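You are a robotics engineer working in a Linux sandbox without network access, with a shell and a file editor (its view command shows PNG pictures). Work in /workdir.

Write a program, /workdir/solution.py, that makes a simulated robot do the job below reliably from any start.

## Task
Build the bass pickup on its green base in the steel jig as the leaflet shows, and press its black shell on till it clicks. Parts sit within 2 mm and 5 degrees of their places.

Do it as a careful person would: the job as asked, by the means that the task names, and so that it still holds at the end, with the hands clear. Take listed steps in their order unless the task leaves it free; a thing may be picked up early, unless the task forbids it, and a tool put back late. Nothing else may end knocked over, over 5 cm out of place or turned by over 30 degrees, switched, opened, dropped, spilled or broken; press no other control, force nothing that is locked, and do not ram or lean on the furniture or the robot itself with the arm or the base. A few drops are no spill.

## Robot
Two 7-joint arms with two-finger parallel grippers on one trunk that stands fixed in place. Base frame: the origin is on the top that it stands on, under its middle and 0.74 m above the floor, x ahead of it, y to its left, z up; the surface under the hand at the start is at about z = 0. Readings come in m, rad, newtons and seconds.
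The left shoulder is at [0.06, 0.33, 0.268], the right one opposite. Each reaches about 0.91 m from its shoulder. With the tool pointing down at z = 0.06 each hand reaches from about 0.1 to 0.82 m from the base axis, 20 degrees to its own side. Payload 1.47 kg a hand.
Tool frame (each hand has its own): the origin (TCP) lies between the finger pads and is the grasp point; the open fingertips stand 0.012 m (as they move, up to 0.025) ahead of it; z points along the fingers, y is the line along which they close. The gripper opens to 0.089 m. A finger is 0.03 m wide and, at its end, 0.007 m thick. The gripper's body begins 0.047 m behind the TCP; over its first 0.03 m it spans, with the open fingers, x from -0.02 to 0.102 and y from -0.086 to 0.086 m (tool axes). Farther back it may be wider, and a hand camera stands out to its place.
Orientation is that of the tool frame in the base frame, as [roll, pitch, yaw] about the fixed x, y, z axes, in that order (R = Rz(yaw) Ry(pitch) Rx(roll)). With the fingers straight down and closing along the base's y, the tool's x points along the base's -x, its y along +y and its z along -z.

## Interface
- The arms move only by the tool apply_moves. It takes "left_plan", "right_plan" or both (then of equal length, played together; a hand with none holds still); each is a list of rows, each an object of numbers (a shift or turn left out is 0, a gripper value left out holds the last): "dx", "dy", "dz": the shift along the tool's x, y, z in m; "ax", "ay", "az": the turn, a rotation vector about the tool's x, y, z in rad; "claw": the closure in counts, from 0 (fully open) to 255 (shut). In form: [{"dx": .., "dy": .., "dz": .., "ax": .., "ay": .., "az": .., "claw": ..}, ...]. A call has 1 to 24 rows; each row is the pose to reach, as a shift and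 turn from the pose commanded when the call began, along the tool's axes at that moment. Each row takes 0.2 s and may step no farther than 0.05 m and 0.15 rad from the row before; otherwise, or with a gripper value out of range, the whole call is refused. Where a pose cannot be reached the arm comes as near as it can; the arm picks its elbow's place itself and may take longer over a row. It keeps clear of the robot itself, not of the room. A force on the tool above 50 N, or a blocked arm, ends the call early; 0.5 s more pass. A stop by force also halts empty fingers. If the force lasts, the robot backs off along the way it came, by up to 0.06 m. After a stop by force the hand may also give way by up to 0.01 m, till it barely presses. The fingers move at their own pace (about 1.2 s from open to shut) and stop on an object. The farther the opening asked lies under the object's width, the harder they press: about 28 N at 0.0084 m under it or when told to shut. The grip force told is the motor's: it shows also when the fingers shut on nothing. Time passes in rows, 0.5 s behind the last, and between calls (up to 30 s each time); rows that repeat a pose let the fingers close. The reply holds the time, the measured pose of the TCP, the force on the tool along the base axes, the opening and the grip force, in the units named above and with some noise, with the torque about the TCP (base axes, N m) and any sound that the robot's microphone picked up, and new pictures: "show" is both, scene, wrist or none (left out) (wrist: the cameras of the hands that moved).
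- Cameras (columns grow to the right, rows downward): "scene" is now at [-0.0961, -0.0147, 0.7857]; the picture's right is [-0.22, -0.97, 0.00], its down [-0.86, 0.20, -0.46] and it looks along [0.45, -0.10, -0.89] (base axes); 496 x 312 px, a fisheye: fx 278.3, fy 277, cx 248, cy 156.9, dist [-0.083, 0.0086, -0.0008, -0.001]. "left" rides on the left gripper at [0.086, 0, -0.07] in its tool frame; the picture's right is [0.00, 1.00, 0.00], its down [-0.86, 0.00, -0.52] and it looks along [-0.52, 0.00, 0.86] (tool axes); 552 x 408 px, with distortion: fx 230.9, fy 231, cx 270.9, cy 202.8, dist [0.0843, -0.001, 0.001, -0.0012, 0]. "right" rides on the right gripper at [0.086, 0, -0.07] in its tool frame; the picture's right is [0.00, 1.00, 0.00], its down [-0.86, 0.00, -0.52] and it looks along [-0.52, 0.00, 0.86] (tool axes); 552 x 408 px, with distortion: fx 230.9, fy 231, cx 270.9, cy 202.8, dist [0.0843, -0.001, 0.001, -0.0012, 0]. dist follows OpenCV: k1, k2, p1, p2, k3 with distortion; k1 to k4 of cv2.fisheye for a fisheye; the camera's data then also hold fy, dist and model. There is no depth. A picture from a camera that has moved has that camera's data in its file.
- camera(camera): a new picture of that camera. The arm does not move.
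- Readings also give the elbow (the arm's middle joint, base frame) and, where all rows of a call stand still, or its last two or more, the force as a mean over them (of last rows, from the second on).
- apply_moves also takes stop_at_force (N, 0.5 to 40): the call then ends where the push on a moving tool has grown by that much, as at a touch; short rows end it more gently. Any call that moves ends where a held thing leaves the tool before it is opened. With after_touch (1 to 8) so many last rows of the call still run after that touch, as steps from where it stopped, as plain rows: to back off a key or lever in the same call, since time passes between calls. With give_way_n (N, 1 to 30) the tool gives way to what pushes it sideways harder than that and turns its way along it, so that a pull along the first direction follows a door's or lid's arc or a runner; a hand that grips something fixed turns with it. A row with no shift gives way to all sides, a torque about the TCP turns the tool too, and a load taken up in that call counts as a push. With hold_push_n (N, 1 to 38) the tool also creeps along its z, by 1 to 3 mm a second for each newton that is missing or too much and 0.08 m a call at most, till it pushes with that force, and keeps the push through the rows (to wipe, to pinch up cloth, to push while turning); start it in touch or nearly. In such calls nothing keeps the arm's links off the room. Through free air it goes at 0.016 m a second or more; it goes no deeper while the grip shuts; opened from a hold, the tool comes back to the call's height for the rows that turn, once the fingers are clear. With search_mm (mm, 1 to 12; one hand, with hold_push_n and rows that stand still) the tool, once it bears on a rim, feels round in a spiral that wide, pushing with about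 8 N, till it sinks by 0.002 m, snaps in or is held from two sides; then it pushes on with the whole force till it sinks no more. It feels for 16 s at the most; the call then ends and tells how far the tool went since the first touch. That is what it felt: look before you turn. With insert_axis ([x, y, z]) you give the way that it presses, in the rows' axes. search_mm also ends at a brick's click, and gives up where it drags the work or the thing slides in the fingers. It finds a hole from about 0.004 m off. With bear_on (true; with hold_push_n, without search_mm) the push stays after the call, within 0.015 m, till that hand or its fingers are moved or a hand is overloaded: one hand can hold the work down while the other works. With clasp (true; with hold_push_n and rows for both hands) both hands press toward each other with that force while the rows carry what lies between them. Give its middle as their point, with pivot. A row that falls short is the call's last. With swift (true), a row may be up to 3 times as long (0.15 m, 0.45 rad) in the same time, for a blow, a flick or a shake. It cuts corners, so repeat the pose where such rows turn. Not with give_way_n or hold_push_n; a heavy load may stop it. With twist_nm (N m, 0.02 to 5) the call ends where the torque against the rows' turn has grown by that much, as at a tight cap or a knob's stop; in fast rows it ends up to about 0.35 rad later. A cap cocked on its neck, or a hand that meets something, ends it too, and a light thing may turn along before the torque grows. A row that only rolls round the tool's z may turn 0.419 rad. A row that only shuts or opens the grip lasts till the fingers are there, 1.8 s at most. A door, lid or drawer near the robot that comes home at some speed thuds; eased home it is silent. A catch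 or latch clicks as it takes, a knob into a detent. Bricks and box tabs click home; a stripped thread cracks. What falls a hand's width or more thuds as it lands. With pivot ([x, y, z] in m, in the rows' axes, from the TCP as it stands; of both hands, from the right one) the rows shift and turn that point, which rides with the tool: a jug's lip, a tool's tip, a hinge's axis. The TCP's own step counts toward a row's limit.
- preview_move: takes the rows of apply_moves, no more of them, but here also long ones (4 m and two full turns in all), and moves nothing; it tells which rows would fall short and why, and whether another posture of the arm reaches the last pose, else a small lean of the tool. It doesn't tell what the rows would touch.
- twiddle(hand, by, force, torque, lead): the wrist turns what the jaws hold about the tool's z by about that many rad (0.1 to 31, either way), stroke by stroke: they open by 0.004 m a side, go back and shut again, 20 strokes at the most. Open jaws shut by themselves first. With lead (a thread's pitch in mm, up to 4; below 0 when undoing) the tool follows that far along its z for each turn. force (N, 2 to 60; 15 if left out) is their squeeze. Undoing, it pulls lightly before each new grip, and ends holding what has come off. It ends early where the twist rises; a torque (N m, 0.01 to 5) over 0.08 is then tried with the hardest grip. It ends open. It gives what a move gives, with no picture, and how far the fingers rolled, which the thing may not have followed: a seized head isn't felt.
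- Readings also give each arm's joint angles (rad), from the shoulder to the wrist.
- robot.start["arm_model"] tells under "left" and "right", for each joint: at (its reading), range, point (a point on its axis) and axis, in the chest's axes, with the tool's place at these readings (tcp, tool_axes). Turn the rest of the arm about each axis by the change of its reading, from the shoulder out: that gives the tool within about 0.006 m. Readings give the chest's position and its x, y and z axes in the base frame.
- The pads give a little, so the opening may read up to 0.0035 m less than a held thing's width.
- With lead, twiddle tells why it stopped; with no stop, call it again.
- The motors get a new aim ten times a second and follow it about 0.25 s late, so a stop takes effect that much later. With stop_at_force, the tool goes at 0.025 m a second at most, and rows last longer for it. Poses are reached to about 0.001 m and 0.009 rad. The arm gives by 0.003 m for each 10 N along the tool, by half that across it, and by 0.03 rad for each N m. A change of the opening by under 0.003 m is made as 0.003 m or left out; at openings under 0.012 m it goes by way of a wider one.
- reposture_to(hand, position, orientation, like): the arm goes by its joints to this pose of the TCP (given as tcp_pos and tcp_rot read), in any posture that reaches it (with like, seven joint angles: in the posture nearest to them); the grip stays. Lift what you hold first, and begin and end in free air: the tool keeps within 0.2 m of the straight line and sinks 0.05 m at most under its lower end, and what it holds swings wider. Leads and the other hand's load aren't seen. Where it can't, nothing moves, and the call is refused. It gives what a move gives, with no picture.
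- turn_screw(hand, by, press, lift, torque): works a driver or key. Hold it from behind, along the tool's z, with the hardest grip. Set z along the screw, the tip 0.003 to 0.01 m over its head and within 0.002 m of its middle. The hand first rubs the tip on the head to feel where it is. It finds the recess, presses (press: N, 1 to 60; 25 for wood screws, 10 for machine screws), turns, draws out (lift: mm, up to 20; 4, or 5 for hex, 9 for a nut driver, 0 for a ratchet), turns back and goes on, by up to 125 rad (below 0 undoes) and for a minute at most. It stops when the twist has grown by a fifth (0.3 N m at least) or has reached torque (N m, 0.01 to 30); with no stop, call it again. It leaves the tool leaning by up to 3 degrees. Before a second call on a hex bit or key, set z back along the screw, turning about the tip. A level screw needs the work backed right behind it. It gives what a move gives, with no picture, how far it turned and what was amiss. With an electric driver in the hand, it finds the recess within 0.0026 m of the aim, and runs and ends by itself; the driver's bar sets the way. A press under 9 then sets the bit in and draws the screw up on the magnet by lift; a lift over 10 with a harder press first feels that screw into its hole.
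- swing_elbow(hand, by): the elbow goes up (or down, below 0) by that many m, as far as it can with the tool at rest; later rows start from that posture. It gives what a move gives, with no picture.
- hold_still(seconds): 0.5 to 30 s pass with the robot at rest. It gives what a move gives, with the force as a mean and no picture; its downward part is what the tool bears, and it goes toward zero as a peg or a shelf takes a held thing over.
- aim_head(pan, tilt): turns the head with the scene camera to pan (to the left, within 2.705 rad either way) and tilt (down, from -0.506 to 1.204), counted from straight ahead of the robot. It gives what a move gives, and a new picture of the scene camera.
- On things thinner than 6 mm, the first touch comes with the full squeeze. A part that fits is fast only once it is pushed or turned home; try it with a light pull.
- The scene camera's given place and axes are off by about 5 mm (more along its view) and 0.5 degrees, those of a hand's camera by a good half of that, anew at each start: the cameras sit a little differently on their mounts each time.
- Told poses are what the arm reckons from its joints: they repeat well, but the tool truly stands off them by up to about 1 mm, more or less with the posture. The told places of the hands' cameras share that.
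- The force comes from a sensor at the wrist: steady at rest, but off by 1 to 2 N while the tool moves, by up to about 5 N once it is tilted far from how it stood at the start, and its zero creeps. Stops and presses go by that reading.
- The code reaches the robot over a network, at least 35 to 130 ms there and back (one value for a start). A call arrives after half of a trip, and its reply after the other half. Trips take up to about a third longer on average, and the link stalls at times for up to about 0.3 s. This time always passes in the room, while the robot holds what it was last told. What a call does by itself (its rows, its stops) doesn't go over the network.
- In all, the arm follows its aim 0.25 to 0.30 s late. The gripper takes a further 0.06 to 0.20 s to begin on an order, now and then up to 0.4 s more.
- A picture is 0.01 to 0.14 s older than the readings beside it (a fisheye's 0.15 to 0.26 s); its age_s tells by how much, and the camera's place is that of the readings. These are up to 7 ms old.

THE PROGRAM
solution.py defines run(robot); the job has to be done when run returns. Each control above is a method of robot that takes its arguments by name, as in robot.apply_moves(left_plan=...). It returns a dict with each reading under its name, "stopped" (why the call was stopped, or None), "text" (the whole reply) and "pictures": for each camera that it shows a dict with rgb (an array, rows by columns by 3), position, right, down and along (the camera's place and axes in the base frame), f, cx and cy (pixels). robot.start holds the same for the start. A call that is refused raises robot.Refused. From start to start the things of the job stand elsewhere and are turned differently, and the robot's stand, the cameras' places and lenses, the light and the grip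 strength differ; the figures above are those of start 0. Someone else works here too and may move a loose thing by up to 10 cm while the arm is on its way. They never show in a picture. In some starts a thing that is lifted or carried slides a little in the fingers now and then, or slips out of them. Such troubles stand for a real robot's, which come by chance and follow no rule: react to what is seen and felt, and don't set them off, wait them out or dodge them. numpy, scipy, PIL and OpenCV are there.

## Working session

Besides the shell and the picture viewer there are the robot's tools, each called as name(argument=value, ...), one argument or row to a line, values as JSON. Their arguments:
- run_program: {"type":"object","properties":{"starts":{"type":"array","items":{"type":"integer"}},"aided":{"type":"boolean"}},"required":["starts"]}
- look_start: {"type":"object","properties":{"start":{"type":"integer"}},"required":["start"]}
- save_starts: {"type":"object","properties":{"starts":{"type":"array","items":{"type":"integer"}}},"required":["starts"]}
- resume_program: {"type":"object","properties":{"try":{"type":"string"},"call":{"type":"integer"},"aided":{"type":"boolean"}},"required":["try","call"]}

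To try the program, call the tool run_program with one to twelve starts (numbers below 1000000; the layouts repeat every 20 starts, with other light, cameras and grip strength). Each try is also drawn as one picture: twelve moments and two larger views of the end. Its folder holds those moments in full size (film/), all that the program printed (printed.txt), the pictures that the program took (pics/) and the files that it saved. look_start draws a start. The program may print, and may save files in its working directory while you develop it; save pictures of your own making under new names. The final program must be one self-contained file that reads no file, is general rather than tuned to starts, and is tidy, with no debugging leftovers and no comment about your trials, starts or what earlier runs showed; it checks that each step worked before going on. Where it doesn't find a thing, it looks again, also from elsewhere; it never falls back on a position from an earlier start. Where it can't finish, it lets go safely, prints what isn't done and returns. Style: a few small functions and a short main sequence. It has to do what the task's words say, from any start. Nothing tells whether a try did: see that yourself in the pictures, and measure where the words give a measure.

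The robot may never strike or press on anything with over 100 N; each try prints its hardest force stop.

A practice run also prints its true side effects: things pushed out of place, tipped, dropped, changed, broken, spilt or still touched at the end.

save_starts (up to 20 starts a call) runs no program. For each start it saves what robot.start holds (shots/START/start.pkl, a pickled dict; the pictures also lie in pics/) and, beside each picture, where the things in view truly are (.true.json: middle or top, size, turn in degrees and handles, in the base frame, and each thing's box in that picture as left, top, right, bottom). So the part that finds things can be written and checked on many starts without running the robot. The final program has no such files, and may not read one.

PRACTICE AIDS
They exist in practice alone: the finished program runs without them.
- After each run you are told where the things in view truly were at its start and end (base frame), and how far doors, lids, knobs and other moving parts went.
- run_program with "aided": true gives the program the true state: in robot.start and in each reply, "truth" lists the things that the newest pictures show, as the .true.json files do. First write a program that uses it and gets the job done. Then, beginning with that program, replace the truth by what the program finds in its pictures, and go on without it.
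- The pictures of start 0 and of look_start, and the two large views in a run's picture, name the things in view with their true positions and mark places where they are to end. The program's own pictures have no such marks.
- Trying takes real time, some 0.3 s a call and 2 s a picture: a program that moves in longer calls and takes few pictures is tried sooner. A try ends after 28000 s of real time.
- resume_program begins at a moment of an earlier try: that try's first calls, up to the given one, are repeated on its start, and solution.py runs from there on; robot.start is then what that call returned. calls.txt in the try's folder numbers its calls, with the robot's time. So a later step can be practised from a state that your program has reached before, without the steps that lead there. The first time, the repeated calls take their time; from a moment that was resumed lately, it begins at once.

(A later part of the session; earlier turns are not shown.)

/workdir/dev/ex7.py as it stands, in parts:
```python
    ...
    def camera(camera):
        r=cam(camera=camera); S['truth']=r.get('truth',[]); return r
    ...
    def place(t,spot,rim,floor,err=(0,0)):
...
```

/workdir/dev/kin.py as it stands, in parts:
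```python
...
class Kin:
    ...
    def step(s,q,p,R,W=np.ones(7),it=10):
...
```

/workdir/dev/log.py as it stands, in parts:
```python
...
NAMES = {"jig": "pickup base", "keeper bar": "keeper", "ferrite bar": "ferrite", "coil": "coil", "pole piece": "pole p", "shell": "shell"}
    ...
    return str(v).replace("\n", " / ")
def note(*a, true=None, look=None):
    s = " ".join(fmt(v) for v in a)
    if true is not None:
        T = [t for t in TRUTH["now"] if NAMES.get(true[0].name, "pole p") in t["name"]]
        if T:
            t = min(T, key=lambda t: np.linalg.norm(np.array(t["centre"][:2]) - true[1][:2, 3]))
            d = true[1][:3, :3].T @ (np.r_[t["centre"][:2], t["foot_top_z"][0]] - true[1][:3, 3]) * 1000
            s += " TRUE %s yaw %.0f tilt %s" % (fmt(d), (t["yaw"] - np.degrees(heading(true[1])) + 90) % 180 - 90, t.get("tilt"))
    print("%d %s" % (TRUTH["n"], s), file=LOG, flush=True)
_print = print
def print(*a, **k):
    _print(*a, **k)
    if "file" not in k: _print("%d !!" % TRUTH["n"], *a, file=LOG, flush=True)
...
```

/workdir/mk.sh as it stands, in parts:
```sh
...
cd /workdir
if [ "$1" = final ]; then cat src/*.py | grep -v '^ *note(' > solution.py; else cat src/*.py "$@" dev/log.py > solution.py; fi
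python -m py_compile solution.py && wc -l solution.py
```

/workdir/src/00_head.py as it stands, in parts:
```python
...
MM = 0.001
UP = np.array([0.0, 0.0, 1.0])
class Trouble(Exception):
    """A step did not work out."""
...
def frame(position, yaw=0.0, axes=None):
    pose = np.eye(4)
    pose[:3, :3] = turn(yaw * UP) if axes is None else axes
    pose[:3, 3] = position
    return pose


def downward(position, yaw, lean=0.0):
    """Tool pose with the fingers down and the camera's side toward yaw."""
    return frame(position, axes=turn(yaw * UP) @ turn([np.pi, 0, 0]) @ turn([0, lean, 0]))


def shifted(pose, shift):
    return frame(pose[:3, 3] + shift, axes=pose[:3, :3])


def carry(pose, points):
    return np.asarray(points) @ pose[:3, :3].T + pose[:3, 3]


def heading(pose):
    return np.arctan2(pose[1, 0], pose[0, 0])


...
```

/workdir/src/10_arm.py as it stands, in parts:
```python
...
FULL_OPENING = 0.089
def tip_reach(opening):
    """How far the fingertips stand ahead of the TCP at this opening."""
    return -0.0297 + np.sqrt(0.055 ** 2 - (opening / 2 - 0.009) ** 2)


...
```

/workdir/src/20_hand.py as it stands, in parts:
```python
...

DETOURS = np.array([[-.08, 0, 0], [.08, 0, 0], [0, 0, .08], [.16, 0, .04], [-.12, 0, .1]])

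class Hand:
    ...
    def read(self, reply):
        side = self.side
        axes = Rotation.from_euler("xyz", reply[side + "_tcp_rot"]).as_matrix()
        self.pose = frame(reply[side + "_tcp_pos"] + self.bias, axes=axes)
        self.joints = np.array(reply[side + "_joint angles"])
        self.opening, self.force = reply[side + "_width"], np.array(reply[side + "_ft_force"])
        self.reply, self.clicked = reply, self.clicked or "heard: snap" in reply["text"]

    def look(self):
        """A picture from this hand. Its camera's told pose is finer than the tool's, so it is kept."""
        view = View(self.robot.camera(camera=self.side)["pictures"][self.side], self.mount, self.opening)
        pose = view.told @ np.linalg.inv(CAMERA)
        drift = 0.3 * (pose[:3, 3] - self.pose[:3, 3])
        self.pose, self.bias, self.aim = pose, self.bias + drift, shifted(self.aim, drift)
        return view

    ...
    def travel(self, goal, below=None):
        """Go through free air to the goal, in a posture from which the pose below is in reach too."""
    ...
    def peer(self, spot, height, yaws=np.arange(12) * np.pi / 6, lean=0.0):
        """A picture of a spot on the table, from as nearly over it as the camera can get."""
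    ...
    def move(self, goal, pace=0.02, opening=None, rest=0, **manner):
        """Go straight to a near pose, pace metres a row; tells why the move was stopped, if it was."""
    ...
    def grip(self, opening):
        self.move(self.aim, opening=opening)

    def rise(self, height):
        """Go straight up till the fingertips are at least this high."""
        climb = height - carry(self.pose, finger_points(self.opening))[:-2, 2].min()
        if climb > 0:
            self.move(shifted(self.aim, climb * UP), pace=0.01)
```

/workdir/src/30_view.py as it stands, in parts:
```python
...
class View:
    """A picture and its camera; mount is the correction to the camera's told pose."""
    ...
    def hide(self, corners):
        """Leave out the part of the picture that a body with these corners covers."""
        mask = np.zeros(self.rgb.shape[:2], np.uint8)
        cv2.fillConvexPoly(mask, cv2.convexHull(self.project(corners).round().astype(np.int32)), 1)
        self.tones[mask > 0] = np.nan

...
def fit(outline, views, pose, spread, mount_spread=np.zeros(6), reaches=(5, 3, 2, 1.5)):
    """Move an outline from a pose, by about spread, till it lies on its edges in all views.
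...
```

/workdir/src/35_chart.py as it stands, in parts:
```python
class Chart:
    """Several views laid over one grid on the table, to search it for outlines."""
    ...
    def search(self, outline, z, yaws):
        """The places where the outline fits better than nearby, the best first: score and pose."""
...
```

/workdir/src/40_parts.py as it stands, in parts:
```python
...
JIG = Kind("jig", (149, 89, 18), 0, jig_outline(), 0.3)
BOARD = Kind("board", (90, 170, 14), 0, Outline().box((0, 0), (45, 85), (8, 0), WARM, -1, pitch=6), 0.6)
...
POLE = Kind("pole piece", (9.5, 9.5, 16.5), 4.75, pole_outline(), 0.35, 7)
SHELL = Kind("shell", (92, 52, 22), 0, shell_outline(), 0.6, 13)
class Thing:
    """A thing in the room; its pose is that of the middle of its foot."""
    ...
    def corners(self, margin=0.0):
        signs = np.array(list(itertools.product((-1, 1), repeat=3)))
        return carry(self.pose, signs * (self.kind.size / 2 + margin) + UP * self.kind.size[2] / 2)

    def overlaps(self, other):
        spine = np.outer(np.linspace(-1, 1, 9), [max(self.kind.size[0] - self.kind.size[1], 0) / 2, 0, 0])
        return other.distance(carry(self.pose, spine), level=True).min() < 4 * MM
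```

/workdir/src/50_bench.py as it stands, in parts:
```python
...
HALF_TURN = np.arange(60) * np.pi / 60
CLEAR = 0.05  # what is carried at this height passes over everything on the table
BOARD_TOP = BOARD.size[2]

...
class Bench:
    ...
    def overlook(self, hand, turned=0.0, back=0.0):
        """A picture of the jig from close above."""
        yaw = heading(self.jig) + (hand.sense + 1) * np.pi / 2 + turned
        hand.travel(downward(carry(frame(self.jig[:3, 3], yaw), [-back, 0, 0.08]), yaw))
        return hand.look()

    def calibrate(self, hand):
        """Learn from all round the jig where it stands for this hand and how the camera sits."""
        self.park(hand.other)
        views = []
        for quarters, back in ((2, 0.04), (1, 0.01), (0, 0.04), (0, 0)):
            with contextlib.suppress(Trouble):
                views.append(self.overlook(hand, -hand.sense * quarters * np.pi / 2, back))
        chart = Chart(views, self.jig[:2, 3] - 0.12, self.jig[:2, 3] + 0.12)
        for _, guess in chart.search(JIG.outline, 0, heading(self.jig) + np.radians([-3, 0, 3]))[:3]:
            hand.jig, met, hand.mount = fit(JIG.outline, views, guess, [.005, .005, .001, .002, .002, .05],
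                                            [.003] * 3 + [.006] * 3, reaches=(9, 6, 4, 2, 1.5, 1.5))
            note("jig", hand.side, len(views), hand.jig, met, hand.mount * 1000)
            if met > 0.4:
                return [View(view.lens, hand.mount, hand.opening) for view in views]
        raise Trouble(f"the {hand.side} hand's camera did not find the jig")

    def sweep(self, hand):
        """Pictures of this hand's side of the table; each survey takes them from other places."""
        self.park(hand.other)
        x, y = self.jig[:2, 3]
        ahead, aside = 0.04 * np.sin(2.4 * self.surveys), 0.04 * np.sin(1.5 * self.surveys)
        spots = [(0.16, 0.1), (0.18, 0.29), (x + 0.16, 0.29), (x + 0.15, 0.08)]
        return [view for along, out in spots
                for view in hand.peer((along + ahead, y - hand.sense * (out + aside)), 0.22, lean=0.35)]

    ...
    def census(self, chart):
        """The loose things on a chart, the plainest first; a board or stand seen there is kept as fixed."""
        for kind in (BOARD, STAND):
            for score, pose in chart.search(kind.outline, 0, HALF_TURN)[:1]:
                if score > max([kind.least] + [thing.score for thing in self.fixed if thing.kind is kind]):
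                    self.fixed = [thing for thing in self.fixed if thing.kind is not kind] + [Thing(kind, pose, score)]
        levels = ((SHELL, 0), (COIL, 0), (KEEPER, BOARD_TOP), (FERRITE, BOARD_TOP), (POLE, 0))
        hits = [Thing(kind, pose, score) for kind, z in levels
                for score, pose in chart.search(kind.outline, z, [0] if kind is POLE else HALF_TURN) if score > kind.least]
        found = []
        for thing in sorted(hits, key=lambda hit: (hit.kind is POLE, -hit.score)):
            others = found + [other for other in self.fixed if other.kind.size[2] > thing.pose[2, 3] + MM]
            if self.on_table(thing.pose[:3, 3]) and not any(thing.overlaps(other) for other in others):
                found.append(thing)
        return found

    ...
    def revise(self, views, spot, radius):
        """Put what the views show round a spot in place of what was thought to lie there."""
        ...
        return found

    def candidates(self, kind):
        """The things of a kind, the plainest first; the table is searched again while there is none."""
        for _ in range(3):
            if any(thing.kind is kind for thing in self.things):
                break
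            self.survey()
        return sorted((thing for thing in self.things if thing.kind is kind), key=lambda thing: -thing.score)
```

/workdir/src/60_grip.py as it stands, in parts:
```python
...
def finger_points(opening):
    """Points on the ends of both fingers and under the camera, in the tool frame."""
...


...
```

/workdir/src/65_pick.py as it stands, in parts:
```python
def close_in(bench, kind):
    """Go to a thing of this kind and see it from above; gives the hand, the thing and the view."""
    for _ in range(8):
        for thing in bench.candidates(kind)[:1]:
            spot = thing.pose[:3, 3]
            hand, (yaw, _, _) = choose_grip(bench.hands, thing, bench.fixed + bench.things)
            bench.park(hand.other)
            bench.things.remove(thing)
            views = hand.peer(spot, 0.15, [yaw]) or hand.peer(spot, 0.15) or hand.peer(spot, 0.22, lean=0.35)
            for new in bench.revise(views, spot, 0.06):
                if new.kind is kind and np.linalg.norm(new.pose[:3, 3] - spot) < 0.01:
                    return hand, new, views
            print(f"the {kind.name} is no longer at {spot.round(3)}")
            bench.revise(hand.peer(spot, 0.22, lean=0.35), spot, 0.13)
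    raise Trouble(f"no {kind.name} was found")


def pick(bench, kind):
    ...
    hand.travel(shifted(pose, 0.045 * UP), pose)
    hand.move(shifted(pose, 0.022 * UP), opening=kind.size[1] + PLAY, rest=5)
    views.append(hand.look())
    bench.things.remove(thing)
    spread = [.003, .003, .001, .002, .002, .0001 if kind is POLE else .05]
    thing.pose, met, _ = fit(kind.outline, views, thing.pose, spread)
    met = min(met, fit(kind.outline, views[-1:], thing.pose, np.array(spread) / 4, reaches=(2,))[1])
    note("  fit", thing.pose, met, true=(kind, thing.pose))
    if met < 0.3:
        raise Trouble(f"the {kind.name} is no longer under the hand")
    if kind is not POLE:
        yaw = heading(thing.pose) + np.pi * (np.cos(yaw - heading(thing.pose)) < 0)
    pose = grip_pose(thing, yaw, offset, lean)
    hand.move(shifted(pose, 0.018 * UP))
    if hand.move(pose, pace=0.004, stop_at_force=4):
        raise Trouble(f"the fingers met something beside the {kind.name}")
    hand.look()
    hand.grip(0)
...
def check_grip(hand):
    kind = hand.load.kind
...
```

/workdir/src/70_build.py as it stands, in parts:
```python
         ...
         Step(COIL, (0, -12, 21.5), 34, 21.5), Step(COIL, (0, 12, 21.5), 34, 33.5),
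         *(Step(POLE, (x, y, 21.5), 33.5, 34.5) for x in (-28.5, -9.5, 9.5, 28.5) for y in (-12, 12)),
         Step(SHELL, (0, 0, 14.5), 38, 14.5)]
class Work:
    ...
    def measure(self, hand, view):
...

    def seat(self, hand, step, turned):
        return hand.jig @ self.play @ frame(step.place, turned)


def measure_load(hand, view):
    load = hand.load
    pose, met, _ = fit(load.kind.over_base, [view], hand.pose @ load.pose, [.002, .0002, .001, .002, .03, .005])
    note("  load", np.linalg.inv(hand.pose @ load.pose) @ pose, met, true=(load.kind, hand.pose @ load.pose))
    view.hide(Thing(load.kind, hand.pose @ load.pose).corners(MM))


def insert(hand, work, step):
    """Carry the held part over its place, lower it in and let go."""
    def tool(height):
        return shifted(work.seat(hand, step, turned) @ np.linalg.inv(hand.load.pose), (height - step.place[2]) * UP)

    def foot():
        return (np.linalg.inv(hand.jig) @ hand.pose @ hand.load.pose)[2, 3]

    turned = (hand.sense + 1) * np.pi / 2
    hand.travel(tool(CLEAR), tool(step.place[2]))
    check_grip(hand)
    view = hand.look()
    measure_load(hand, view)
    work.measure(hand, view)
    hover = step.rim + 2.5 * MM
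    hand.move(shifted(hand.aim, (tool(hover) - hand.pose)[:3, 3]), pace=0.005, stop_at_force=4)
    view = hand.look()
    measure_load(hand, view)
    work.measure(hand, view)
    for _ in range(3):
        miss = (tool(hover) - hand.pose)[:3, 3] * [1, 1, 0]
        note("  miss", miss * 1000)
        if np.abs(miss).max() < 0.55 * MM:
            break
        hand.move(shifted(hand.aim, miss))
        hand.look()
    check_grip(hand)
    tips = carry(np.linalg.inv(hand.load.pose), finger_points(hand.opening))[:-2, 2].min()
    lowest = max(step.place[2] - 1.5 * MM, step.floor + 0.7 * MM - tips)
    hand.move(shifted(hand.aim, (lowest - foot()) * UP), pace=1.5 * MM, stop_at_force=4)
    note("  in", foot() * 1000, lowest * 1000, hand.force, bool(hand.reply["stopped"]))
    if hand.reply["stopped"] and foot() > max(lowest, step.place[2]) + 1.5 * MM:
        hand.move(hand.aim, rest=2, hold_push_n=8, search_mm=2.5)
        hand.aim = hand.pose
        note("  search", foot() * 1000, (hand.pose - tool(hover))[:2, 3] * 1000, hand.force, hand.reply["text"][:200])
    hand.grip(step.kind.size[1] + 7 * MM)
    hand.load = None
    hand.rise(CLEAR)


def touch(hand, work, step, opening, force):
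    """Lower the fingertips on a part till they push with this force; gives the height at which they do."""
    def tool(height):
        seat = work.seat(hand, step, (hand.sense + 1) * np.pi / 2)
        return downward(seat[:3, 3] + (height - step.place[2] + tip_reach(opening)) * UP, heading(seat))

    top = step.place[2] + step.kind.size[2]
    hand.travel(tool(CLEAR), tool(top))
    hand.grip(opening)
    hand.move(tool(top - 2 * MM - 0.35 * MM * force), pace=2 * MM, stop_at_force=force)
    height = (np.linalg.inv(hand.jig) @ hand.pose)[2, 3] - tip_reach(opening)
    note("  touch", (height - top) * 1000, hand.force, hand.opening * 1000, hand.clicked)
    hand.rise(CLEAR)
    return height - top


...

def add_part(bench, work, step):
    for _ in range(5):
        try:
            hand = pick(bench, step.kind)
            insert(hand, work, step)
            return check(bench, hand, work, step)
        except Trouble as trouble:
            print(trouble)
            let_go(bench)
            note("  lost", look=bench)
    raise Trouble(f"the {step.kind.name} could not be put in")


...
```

```bash
cd /workdir; python - <<'E'
p='src/20_hand.py'; s=open(p).read()
s=s.rstrip('\n')+'''

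    def touch(self, spot, yaw, opening=0.0, force=4):
        """Lower the fingertips on a spot till they push with this force; gives how far above it they do."""
        pose = downward(spot + tip_reach(opening) * UP, yaw)
        self.travel(shifted(pose, (CLEAR - spot[2]) * UP), pose)
        self.move(self.aim, opening=opening, rest=1 + int(abs(opening - self.opening) / 0.015))
        self.move(shifted(pose, -(3 + 0.35 * force) * MM * UP), pace=2 * MM, stop_at_force=force)
        return (self.pose - pose)[2, 3]

    def wiggle(self, size):
        """Rub to and fro under a light push, so that a part under the fingertips finds its seat."""
        path = [(0, 0), (1, 0), (0, 0), (-1, 0), (0, 0), (0, 0.6), (0, 0), (0, -0.6), (0, 0)]
        rows = [dict(dx=size * x, dy=size * y) for x, y in path for _ in range(2)]
        self.read(self.robot.apply_moves(**{self.side + "_plan": rows}, hold_push_n=5))
        self.aim = self.pose


'''
s=s.replace('''DETOURS = ''','''CLEAR = 0.05  # what is carried at this height passes over everything on the table
DETOURS = ''')
open(p,'w').write(s)

p='src/50_bench.py'; s=open(p).read()
s=s.replace('''CLEAR = 0.05  # what is carried at this height passes over everything on the table
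''','')
a=s.index('        chart = Chart(views, self.jig[:2, 3] - 0.12'); b=s.index('    def sweep')
s=s[:a]+'''        chart = Chart(views, self.jig[:2, 3] - 0.12, self.jig[:2, 3] + 0.12)
        for _, guess in chart.search(JIG.outline, 0, heading(self.jig) + np.radians([-3, 0, 3]))[:3]:
            spread, mount_spread = [.005, .005, .0001, .002, .002, .05], [.003] * 3 + [.006] * 3
            jig, met, _ = fit(JIG.outline, views, guess, spread, mount_spread, (9, 6, 4, 2, 1.5))
            if met > 0.4:
                height = hand.touch(carry(jig, [-0.061 * hand.sense, 0, PLATE_TOP]), heading(jig) + np.pi / 2)
                note("  plate", height * 1000, hand.force)
                hand.rise(CLEAR, FULL_OPENING)
                jig = shifted(jig, (height if abs(height) < 2 * MM else 0) * UP)
                hand.jig, met, hand.mount = fit(JIG.outline, views, jig, spread, mount_spread, (9, 6, 4, 2, 1.5, 1.5))
                note("jig", hand.side, len(views), hand.jig, met, hand.mount * 1000)
                return [View(view.lens, hand.mount, FULL_OPENING) for view in views]
        raise Trouble(f"the {hand.side} hand's camera did not find the jig")

'''+s[b:]
s=s.replace("BOARD_TOP = BOARD.size[2]","BOARD_TOP, PLATE_TOP = 14 * MM, 12 * MM")
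s=s.replace('''        for thing in sorted(hits, key=lambda hit: (hit.kind is POLE, -hit.score)):''','''        for thing in sorted(hits, key=lambda hit: (hit.kind is POLE, -hit.score - 0.1 * any(map(hit.matches, self.things)))):''')
s=s.replace('''    def candidates(''','''    def look_round(self, hand, spot):
        hand.rise(CLEAR, FULL_OPENING)
        found = self.revise(hand.peer(spot, 0.22, lean=0.35), spot, 0.13)
        note("round", [(t.kind.name[:4], t.pose, t.score) for t in found])

    def candidates(''')
open(p,'w').write(s)

p='src/20_hand.py'; s=open(p).read()
a=s.index('    def rise('); b=s.index('    def touch(')
s=s[:a]+'''    def rise(self, height, opening=None):
        """Go straight up till the fingertips are at least this high; then set the opening."""
        climb = height - carry(self.pose, finger_points(self.opening))[:-2, 2].min()
        if climb > 0:
            self.move(shifted(self.aim, climb * UP), pace=0.01)
        if opening is not None:
            self.grip(opening)

'''+s[b:]
open(p,'w').write(s)

p='src/40_parts.py'; s=open(p).read()
s=s.replace('''    def overlaps(''','''    def matches(self, other):
        return other.kind is self.kind and np.linalg.norm((other.pose - self.pose)[:3, 3]) < 0.01

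    def overlaps(''')
open(p,'w').write(s)

p='src/65_pick.py'; s=open(p).read()
a=s.index('            bench.things.remove(thing)'); b=s.index('    raise Trouble(f"no {kind.name} was found")')
s=s[:a]+'''            views = hand.peer(spot, 0.15, [yaw]) or hand.peer(spot, 0.15) or hand.peer(spot, 0.22, lean=0.35)
            for new in filter(thing.matches, bench.revise(views, spot, 0.06)):
                return hand, new, views
            print(f"the {kind.name} is no longer at {spot.round(3)}")
            bench.things = [other for other in bench.things if other is not thing]
            bench.look_round(hand, spot)
'''+s[b:]
s=s.replace('''    if met < 0.3:
''','''    if met < 0.2:
        bench.look_round(hand, thing.pose[:3, 3])
''')
open(p,'w').write(s)

p='src/70_build.py'; s=open(p).read()
s=s.replace("33.5, 34.5)","33.5, 33.5)")
a=s.index('def measure_load'); b=s.index('def add_part')
s=s[:a]+'''def measure_load(hand, view):
    load = hand.load
    pose, met, _ = fit(load.kind.over_base, [view], hand.pose @ load.pose, [.002, .0002, .001, .002, .03, .005])
    note("  load", np.linalg.inv(hand.pose @ load.pose) @ pose, met, true=(load.kind, hand.pose @ load.pose))
    if met > 0.35:
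        load.pose = np.linalg.inv(hand.pose) @ pose


def insert(hand, work, step):
    """Carry the held part over its place, lower it in and let go."""
    def tool(height):
        return shifted(work.seat(hand, step) @ np.linalg.inv(hand.load.pose), (height - step.place[2]) * UP)

    def foot():
        return (np.linalg.inv(hand.jig) @ hand.pose @ hand.load.pose)[2, 3]

    hand.travel(tool(CLEAR), tool(step.place[2]))
    check_grip(hand)
    view = hand.look()
    measure_load(hand, view)
    view.hide(Thing(step.kind, hand.pose @ hand.load.pose).corners(MM))
    work.measure(hand, view)
    hover = step.rim + 2.5 * MM
    hand.move(shifted(tool(hover), (hand.aim - hand.pose)[:3, 3] / 2), pace=0.005, stop_at_force=4)
    for _ in range(4):
        hand.look()
        miss = (tool(hover) - hand.pose)[:3, 3] * [1, 1, 0]
        note("  miss", miss * 1000, true=(step.kind, work.seat(hand, step)))
        if np.abs(miss).max() < 0.55 * MM:
            break
        hand.move(shifted(hand.aim, 0.8 * miss))
    check_grip(hand)
    tips = carry(np.linalg.inv(hand.load.pose), finger_points(hand.opening))[:-2, 2].min()
    lowest = max(step.place[2], step.floor - tips)
    hand.move(shifted(hand.aim, (lowest - 3 * MM - foot()) * UP), pace=1.5 * MM, stop_at_force=4)
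    note("  in", foot() * 1000, lowest * 1000, hand.force, bool(hand.reply["stopped"]))
    if foot() > lowest + 1.5 * MM:
        hand.move(hand.aim, rest=2, hold_push_n=8, search_mm=3)
        hand.aim = hand.pose
        note("  search", foot() * 1000, (hand.pose - tool(hover))[:2, 3] * 1000, hand.force, hand.reply["text"].split("\\n")[-1][:200])
    hand.grip(step.kind.size[1] + 7 * MM)
    hand.load = None
    hand.rise(CLEAR)


def check(bench, hand, work, step):
    seat = work.seat(hand, step)
    top = carry(seat, step.kind.size[2] * UP)
    if step.kind is SHELL:
        for force in (4, 24, 4):
            height = hand.touch(top, heading(seat), 0.038, force)
            note("  press", height * 1000, hand.clicked)
            hand.rise(CLEAR)
    elif step.kind is not POLE:
        for size in (1.5, 2.5, 0):
            height = hand.touch(top, heading(seat))
            note("  touch", height * 1000)
            if height > 0.7 * MM and size:
                hand.wiggle(size * MM)
            hand.rise(CLEAR)
            if height <= 0.7 * MM:
                break
    work.done.append(step)
    hand.grip(FULL_OPENING)
    view = bench.overlook(hand)
    work.measure(hand, view)
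    pose, met, _ = fit(step.kind.over_base, [view], work.seat(hand, step), [.001, .001, .0002, .001, .001, .01], reaches=(3, 2, 1.5))
    note("  placed", np.linalg.inv(work.seat(hand, step)) @ pose, met, true=(step.kind, work.seat(hand, step)))


'''+s[b:]
s=s.replace('''    def seat(self, hand, step, turned):
        return hand.jig @ self.play @ frame(step.place, turned)''','''    def seat(self, hand, step):
        return hand.jig @ self.play @ frame(step.place, (hand.sense + 1) * np.pi / 2)''')
s=s.replace('''            hand.rise(CLEAR)
            hand.grip(0.07)
''','''            hand.rise(CLEAR, FULL_OPENING)
''')
s=s.replace('''            note("  lost", look=bench)
''','''            note("  lost", look=bench, kind=step.kind)
''')
open(p,'w').write(s)

p='dev/log.py'; s=open(p).read()
s=s.replace("def note(*a, true=None, look=None):","def note(*a, true=None, look=None, kind=None):")
s=s.replace('''    print("%d %s" % (TRUTH''','''    if look is not None:
        seen = {}
        for c in ("left", "right", "scene"):
            look.robot.camera(camera=c)
            for t in TRUTH["now"]:
                if NAMES[kind.name] in t["name"]: seen[tuple(t["centre"])] = t
        s += " " + str([(t["centre"], t["foot_top_z"][0], t["yaw"], t["tilt"]) for t in seen.values()])
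    print("%d %s" % (TRUTH''')
open(p,'w').write(s)
E
./mk.sh
```

```text
1091 solution.py
```

run_program(
  starts=[1,2,3,4],
  aided=true,
)

```text
start 1: the program ran to its end; ended at 817 s after 424 calls; force stops 0; side effects: none; picture: runs/016_start1/film.png
truly, at the start (base frame, m): ferrite bar middle [0.303, 0.236, 0.018], turned -81.0 degrees; keeper bar middle [0.358, 0.244, 0.018], turned -81.0 degrees; keeper bar middle [0.412, 0.253, 0.018], turned -81.0 degrees; pickup coil middle [0.229, -0.044, 0.006], turned 31.0 degrees; pickup coil middle [0.396, 0.043, 0.006], turned -161.0 degrees; pole piece middle [0.485, 0.234, 0.008], turned -81.0 degrees; pole piece middle [0.346, -0.244, 0.008], turned 178.0 degrees; pole piece middle [0.498, -0.161, 0.008], turned 75.0 degrees; pole piece middle [0.377, 0.163, 0.008], turned 97.0 degrees; pole piece middle [0.481, 0.044, 0.008], turned 130.0 degrees; pole piece middle [0.342, -0.019, 0.008], turned 160.0 degrees; pole piece middle [0.398, 0.108, 0.008], turned 168.0 degrees; pickup shell middle [0.106, 0.156, 0.011], turned 102.0 degrees; pole stand middle [0.416, -0.11, 0.006], turned -90.0 degrees; pickup base middle [0.291, 0.09, 0.023], turned -90.0 degrees; ribbed board middle [0.358, 0.244, 0.007], turned -81.0 degrees
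truly, at the end (base frame, m): ferrite bar middle [0.292, 0.09, 0.018], turned -90.0 degrees; pickup coil middle [0.28, 0.09, 0.028], turned -90.0 degrees; pickup coil middle [0.304, 0.09, 0.028], turned 90.0 degrees; pole piece middle [0.304, 0.061, 0.03], turned -12.0 degrees; pole piece middle [0.304, 0.099, 0.03], turned 73.0 degrees; pole piece middle [0.304, 0.08, 0.03], turned -64.0 degrees; pole piece middle [0.28, 0.118, 0.03], turned 60.0 degrees; pole piece middle [0.304, 0.118, 0.03], turned 46.0 degrees; pole piece middle [0.28, 0.061, 0.03], turned 77.0 degrees; pole piece middle [0.28, 0.08, 0.03], turned -104.0 degrees; pole piece middle [0.28, 0.099, 0.03], turned 101.0 degrees; pickup shell middle [0.291, 0.09, 0.026], turned -90.0 degrees; scrap tray middle [0.366, 0.51, 0.014], turned -90.0 degrees; pole stand middle [0.416, -0.11, 0.006], turned -90.0 degrees; rusty plate middle [0.366, 0.9, 0.019], turned 0.0 degrees
the pole piece is no longer at [0.461 0.478 0.   ]
calls 424 pics 106 cpu 78

start 2: the program ran to its end; ended at 849 s after 520 calls; force stops 0; side effects: none; picture: runs/016_start2/film.png
truly, at the start (base frame, m): ferrite bar middle [0.301, 0.276, 0.018], turned -111.0 degrees; keeper bar middle [0.353, 0.256, 0.018], turned -111.0 degrees; keeper bar middle [0.404, 0.237, 0.018], turned -111.0 degrees; pickup coil middle [0.402, -0.282, 0.006], turned 146.0 degrees; pickup coil middle [0.305, -0.161, 0.006], turned 83.0 degrees; pole piece middle [0.372, -0.005, 0.008], turned -86.0 degrees; pole piece middle [0.371, 0.089, 0.008], turned 116.0 degrees; pole piece middle [0.541, -0.275, 0.008], turned -100.0 degrees; pole piece middle [0.263, -0.301, 0.008], turned -121.0 degrees; pole piece middle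 [0.435, 0.034, 0.008], turned 102.0 degrees; pole piece middle [0.442, 0.084, 0.008], turned -28.0 degrees; pole piece middle [0.32, -0.083, 0.008], turned 132.0 degrees; pickup shell middle [0.164, 0.071, 0.011], turned 38.0 degrees; pole stand middle [0.416, -0.16, 0.006], turned -90.0 degrees; leaflet middle [0.605, 0.015, 0.133], turned -92.0 degrees; pickup base middle [0.291, 0.04, 0.023], turned -90.0 degrees
truly, at the end (base frame, m): pickup coil middle [0.303, 0.04, 0.028], turned 90.0 degrees; pickup coil middle [0.279, 0.039, 0.028], turned 90.0 degrees; pole piece middle [0.534, -0.278, 0.005], turned -66.0 degrees; pickup shell middle [0.164, 0.071, 0.011], turned 38.0 degrees; dome knob middle [0.366, 0.608, 0.053], turned -90.0 degrees; chrome plate middle [0.366, 0.66, 0.035], turned -90.0 degrees; scrap tray middle [0.366, 0.46, 0.014], turned -90.0 degrees; pole stand middle [0.416, -0.16, 0.006], turned -90.0 degrees; rusty plate middle [0.366, 0.85, 0.019], turned 0.0 degrees; plate rest middle [0.366, 0.85, 0.009], turned -90.0 degrees
the pole piece is not in the fingers
the pole piece is no longer at [0.461 0.429 0.   ]
the pole piece is no longer at [0.384 0.427 0.   ]
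the pole piece is no longer at [0.369 0.427 0.   ]
the pole piece is no longer at [0.316 0.43  0.   ]
the pole piece is no longer at [0.462 0.427 0.   ]
the pole piece is no longer at [0.444 0.492 0.   ]
the fingers met something beside the pole piece
the fingers met something beside the pole piece
the fingers met something beside the pole piece
the pole piece is no longer under the hand
the fingers met something beside the pole piece
the pole piece could not be put in; not done: pole piece, shell
calls 520 pics 141 cpu 126

start 3: the program ran to its end; ended at 694 s after 411 calls; force stops 0; side effects: none; picture: runs/016_start3/film.png
truly, at the start (base frame, m): ferrite bar middle [0.195, 0.208, 0.018], turned -112.0 degrees; keeper bar middle [0.246, 0.188, 0.018], turned -112.0 degrees; keeper bar middle [0.298, 0.167, 0.018], turned -112.0 degrees; pickup coil middle [0.096, -0.152, 0.006], turned -82.0 degrees; pickup coil middle [0.342, 0.04, 0.006], turned -132.0 degrees; pole piece middle [0.269, -0.205, 0.008], turned 137.0 degrees; pole piece middle [0.34, -0.106, 0.008], turned 85.0 degrees; pole piece middle [0.334, -0.056, 0.008], turned -114.0 degrees; pole piece middle [0.252, -0.121, 0.008], turned -153.0 degrees; pole piece middle [0.528, -0.186, 0.008], turned -15.0 degrees; pole piece middle [0.434, -0.223, 0.008], turned -159.0 degrees; pole piece middle [0.435, -0.356, 0.008], turned 177.0 degrees; pole piece middle [0.531, -0.258, 0.008], turned -1.0 degrees; pickup shell middle [0.259, -0.294, 0.011], turned -108.0 degrees; leaflet middle [0.563, 0.057, 0.133], turned -95.0 degrees; pole stand middle [0.366, -0.21, 0.006], turned -90.0 degrees
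truly, at the end (base frame, m): keeper bar middle [0.254, -0.009, 0.018], turned -90.0 degrees; pickup coil middle [0.254, -0.009, 0.028], turned -90.0 degrees; pole piece middle [0.23, -0.018, 0.03], turned -17.0 degrees; pole piece middle [0.254, -0.019, 0.03], turned -64.0 degrees; pickup shell middle [0.242, -0.009, 0.026], turned 90.0 degrees; scrap tray middle [0.316, 0.41, 0.014], turned -90.0 degrees; pole stand middle [0.366, -0.21, 0.006], turned -90.0 degrees; leaflet middle [0.589, 0.61, 0.133], turned -90.0 degrees
calls 411 pics 106 cpu 90

start 4: the program did not end by itself; ended at 92 s after 49 calls; force stops 0; side effects: none; picture: runs/016_start4/film.png
truly, at the start (base frame, m): ferrite bar middle [0.274, 0.149, 0.018], turned -108.0 degrees; keeper bar middle [0.327, 0.132, 0.018], turned -108.0 degrees; keeper bar middle [0.379, 0.115, 0.018], turned -108.0 degrees; pickup coil middle [0.234, -0.168, 0.006], turned -4.0 degrees; pickup coil middle [0.132, 0.004, 0.006], turned -76.0 degrees; pole piece middle [0.466, -0.355, 0.008], turned 15.0 degrees; pole piece middle [0.459, -0.452, 0.008], turned -163.0 degrees; pole piece middle [0.336, -0.159, 0.008], turned 41.0 degrees; pole piece middle [0.419, 0.027, 0.008], turned 178.0 degrees; pole piece middle [0.317, -0.214, 0.008], turned -159.0 degrees; pickup shell middle [0.385, -0.061, 0.011], turned -91.0 degrees; leaflet middle [0.623, -0.069, 0.133], turned -89.0 degrees; pole stand middle [0.416, -0.26, 0.006], turned -90.0 degrees; pickup base middle [0.291, -0.06, 0.023], turned -90.0 degrees; ribbed board middle [0.327, 0.132, 0.007], turned -108.0 degrees
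truly, at the end (base frame, m): ferrite bar middle [0.274, 0.149, 0.018], turned -108.0 degrees; keeper bar middle [0.327, 0.132, 0.018], turned -108.0 degrees; keeper bar middle [0.379, 0.115, 0.018], turned -108.0 degrees; pickup coil middle [0.234, -0.168, 0.006], turned -4.0 degrees; pickup coil middle [0.132, 0.004, 0.006], turned -76.0 degrees; pole piece middle [0.466, -0.355, 0.008], turned 15.0 degrees; pole piece middle [0.459, -0.452, 0.008], turned -163.0 degrees; pole piece middle [0.336, -0.159, 0.008], turned 41.0 degrees; pole piece middle [0.239, -0.236, 0.008], turned -118.0 degrees; pole piece middle [0.419, 0.027, 0.008], turned 178.0 degrees; pole piece middle [0.223, -0.008, 0.008], turned -7.0 degrees; pole piece middle [0.317, -0.214, 0.008], turned -159.0 degrees; pole piece middle [0.155, -0.255, 0.008], turned -156.0 degrees; pickup shell middle [0.385, -0.061, 0.011], turned -91.0 degrees; leaflet middle [0.623, -0.069, 0.133], turned -89.0 degrees; pickup base middle [0.291, -0.06, 0.023], turned -90.0 degrees
```

```bash
cd /workdir; ls runs | tail -5
```

```text
015_start0
016_start1
016_start2
016_start3
016_start4
```

```bash
cd /workdir; tail -8 runs/016_start4/printed.txt | cut -c1-200; tail -3 runs/016_start4/log.txt | cut -c1-600; for s in 1 2 3; do echo == $s; grep -E "plate|jig |!!|lost|opening|touch|press|search|HEARD|round" runs/016_start$s/log.txt | cut -c1-200 | sed 's/  */ /g'| tr '\n' ';' ; echo; done
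```

```text
17 jig right 4 <290.8 -60.2 0.2|-0.0 0.1 -90.0> 0.66 [1.3 -3.1 -2.3 0.2 -0.8 -0.7]
39   plate -0.39 [0.1 -0.1 0.2]
41 jig left 4 <289.8 -59.4 -0.4|-0.0 0.1 -89.9> 0.75 [-1.2 -0.2 1.5 -2.4 3.3 -0.7]
== 1
13 plate -0.03 [0.0 -0.8 1.0];15 jig right 4 <291.8 90.5 -0.0|-0.0 -0.0 -89.7> 0.71 [-0.9 1.2 -4.8 0.5 1.3 -2.4];37 plate -0.33 [-0.2 0.6 0.2];39 jig left 4 <290.8 89.0 -0.3|-0.0 0.0 -89.8> 0.72 [-1.7 -1.8 2.3 -0.7 -1.7 -1.2];64 search 14.98 [-1.5 -1.3] [1.0 0.5 0.4] stopped in row 3 (left hand): it sank and bears again, or is held from two sides; the commanded pose is now the measured one;69 touch 0.56;93 touch 0.54;117 touch 2.09;122 touch 2.19;127 touch 1.99;147 search 22.73 [-2.7 2.6] [1.5 -10.7 6.9] head pan, tilt: [0.002, 1.1];152 touch 2.38;157 touch 2.28;162 touch 2.48;182 search 29.88 [-0.9 -1.4] [0.5 0.7 0.6] stopped in row 3 (left hand): it sank and bears again, or is held from two sides; the commanded pose is now the measured one;187 touch 2.17;192 touch 2.17;197 touch 2.17;220 search 25.70 [-2.9 0.7] [0.3 -0.9 1.7] stopped in row 3 (right hand): it sank and bears again, or is held from two sides; the commanded pose is now the measured one;261 search 25.46 [-0.8 2.2] [-2.0 -5.7 10.1] head pan, tilt: [0.002, 1.1];282 search 26.12 [0.3 1.0] [-1.2 -2.2 5.8] head pan, tilt: [0.002, 1.1];303 search 25.96 [-0.6 2.3] [-1.8 -6.0 9.4] head pan, tilt: [0.002, 1.1];324 search 26.21 [0.5 0.7] [0.1 -1.6 1.6] stopped in row 3 (right hand): it sank and bears again, or is held from two sides; the commanded pose is now the measured one;352 search 24.51 [0.9 1.6] [0.0 -1.2 2.2] stopped in row 3 (right hand): it sank and bears again, or is held from two sides; the commanded pose is now the measured one;361 !! the pole piece is no longer at [0.461 0.478 0. ];364 round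 ((keep <460.5 508.0 14.0|0.0 0.0 90.0> 0.64) (pole <399.0 476.5 0.0|0.0 0.0 0.0> 0.48) (pole <433.5 476.5 0.0|0.0 0.0 0.0> 0.36) (pole <415.5 476.5 0.0|0.0 0.0 0.0> 0.38) (pole <445.5 541.0 ;405 search 16.81 [-0.3 -3.2] [-0.3 -0.5 2.8] stopped in row 3 (right hand): it sank and bears again, or is held from two sides; the commanded pose is now the measured one;410 press 2.02 False;414 HEARD apply_moves heard: snap;414 press 1.22 True;418 press 1.02 True;
== 2
14 plate -0.18 [0.1 0.1 0.6];16 jig right 4 <290.6 39.7 -0.2|-0.1 -0.0 -90.1> 0.73 [-2.3 1.1 3.6 1.9 1.8 0.1];41 plate -0.04 [-0.2 0.6 0.1];43 jig left 4 <291.7 40.6 -0.1|-0.1 0.0 -89.7> 0.75 [-1.9 0.3 -5.6 -4.8 -0.8 -5.2];73 touch 0.21;98 touch 0.28;122 touch 2.09;127 touch 2.29;132 touch 0.39;155 search 22.89 [-1.8 0.2] [1.2 0.3 1.0] stopped in row 3 (right hand): it sank and bears again, or is held from two sides; the commanded pose is now the measured one;160 touch 0.18;185 touch 0.16;244 opening 0.00 <540.1 -275.5 83.9|179.9 -0.0 -60.2>;244 !! the pole piece is not in the fingers;249 lost [([0.534, -0.278, 0.005], -0.002, -66.0, 90), ([0.372, -0.005, 0.008], 0.0, -86.0, 0), ([0.263, -0.301, 0.008], 0.0, -121.0, 0), ([0.435, 0.034, 0.008], 0.0, 102.0, 0), ([0.32, -0.083, 0.00;376 !! the pole piece is no longer at [0.461 0.429 0. ];381 round ((keep <460.5 458.7 14.0|0.0 0.0 90.0> 0.66) (pole <384.0 427.2 0.0|0.0 0.0 0.0> 0.39) (pole <369.0 427.2 0.0|0.0 0.0 0.0> 0.37));394 !! the pole piece is no longer at [0.384 0.427 0. ];397 round ((keep <456.0 458.7 14.0|0.0 0.0 93.0> 0.64) (keep <280.5 458.7 14.0|0.0 0.0 90.0> 0.62));404 !! the pole piece is no longer at [0.369 0.427 0. ];407 round ((keep <279.0 460.2 14.0|0.0 0.0 93.0> 0.65) (keep <454.5 460.2 14.0|0.0 0.0 90.0> 0.63));409 !! the pole piece is no longer at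 [0.316 0.43 0. ];412 round ((keep <275.5 459.7 14.0|0.0 0.0 93.0> 0.64));441 !! the pole piece is no longer at [0.462 0.427 0. ];444 round ((keep <460.5 460.2 14.0|0.0 0.0 90.0> 0.65) (pole <444.0 491.7 0.0|0.0 0.0 0.0> 0.41) (pole <426.0 491.7 0.0|0.0 0.0 0.0> 0.36));447 !! the pole piece is no longer at [0.444 0.492 0. ];450 round ((keep <460.5 463.2 14.0|0.0 0.0 90.0> 0.69) (pole <387.0 577.2 0.0|0.0 0.0 0.0> 0.95) (pole <358.5 428.7 0.0|0.0 0.0 0.0> 0.39) (pole <376.5 428.7 0.0|0.0 0.0 0.0> 0.39) (pole <394.5 428.7 ;457 !! the fingers met something beside the pole piece;463 lost [([0.279, 0.068, 0.03], 0.022, -43.0, 0), ([0.303, 0.049, 0.03], 0.022, -22.0, 0), ([0.303, 0.068, 0.03], 0.022, 23.0, 0), ([0.534, -0.278, 0.005], -0.002, -66.0, 90), ([0.279, 0.049, 0.03];470 !! the fingers met something beside the pole piece;476 lost [([0.534, -0.278, 0.005], -0.002, -66.0, 90)];483 !! the fingers met something beside the pole piece;489 lost [([0.534, -0.278, 0.005], -0.002, -66.0, 90)];500 round ((pole <389.3 576.3 0.0|0.0 0.0 0.0> 0.95) (pole <344.3 576.3 0.0|0.0 0.0 0.0> 0.93) (pole <275.3 490.8 0.0|0.0 0.0 0.0> 0.58) (pole <369.8 585.3 0.0|0.0 0.0 0.0> 0.37) (pole <383.3 607.8 0.;500 !! the pole piece is no longer under the hand;505 lost [([0.534, -0.278, 0.005], -0.002, -66.0, 90)];513 !! the fingers met something beside the pole piece;519 lost [([0.534, -0.278, 0.005], -0.002, -66.0, 90)];519 !! the pole piece could not be put in; not done: pole piece, shell;
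== 3
14 plate -0.00 [-0.1 0.2 0.2];16 jig right 4 <240.3 -9.5 -0.0|-0.1 -0.0 -89.7> 0.68 [-0.7 -0.2 -0.9 1.7 4.0 -2.4];41 plate -0.25 [-0.3 0.7 1.0];43 jig left 4 <241.8 -10.0 -0.2|-0.0 0.0 -89.8> 0.70 [-1.7 1.4 6.2 -3.7 1.3 -4.5];71 search 14.33 [-0.7 1.2] [-0.7 -1.5 9.2] head pan, tilt: [0.002, 1.101];76 touch 0.39;96 search 14.64 [-0.1 0.2] [0.4 -0.4 0.4] stopped in row 3 (right hand): it sank and bears again, or is held from two sides; the commanded pose is now the measured one;101 touch 0.50;125 touch 3.05;130 touch 0.45;157 touch 0.57;181 touch 0.35;349 search 24.96 [0.3 2.2] [-2.7 -1.2 7.5] head pan, tilt: [0.002, 1.101];397 press 1.86 False;401 HEARD apply_moves heard: snap;401 press 0.26 True;405 press 0.76 True;
```

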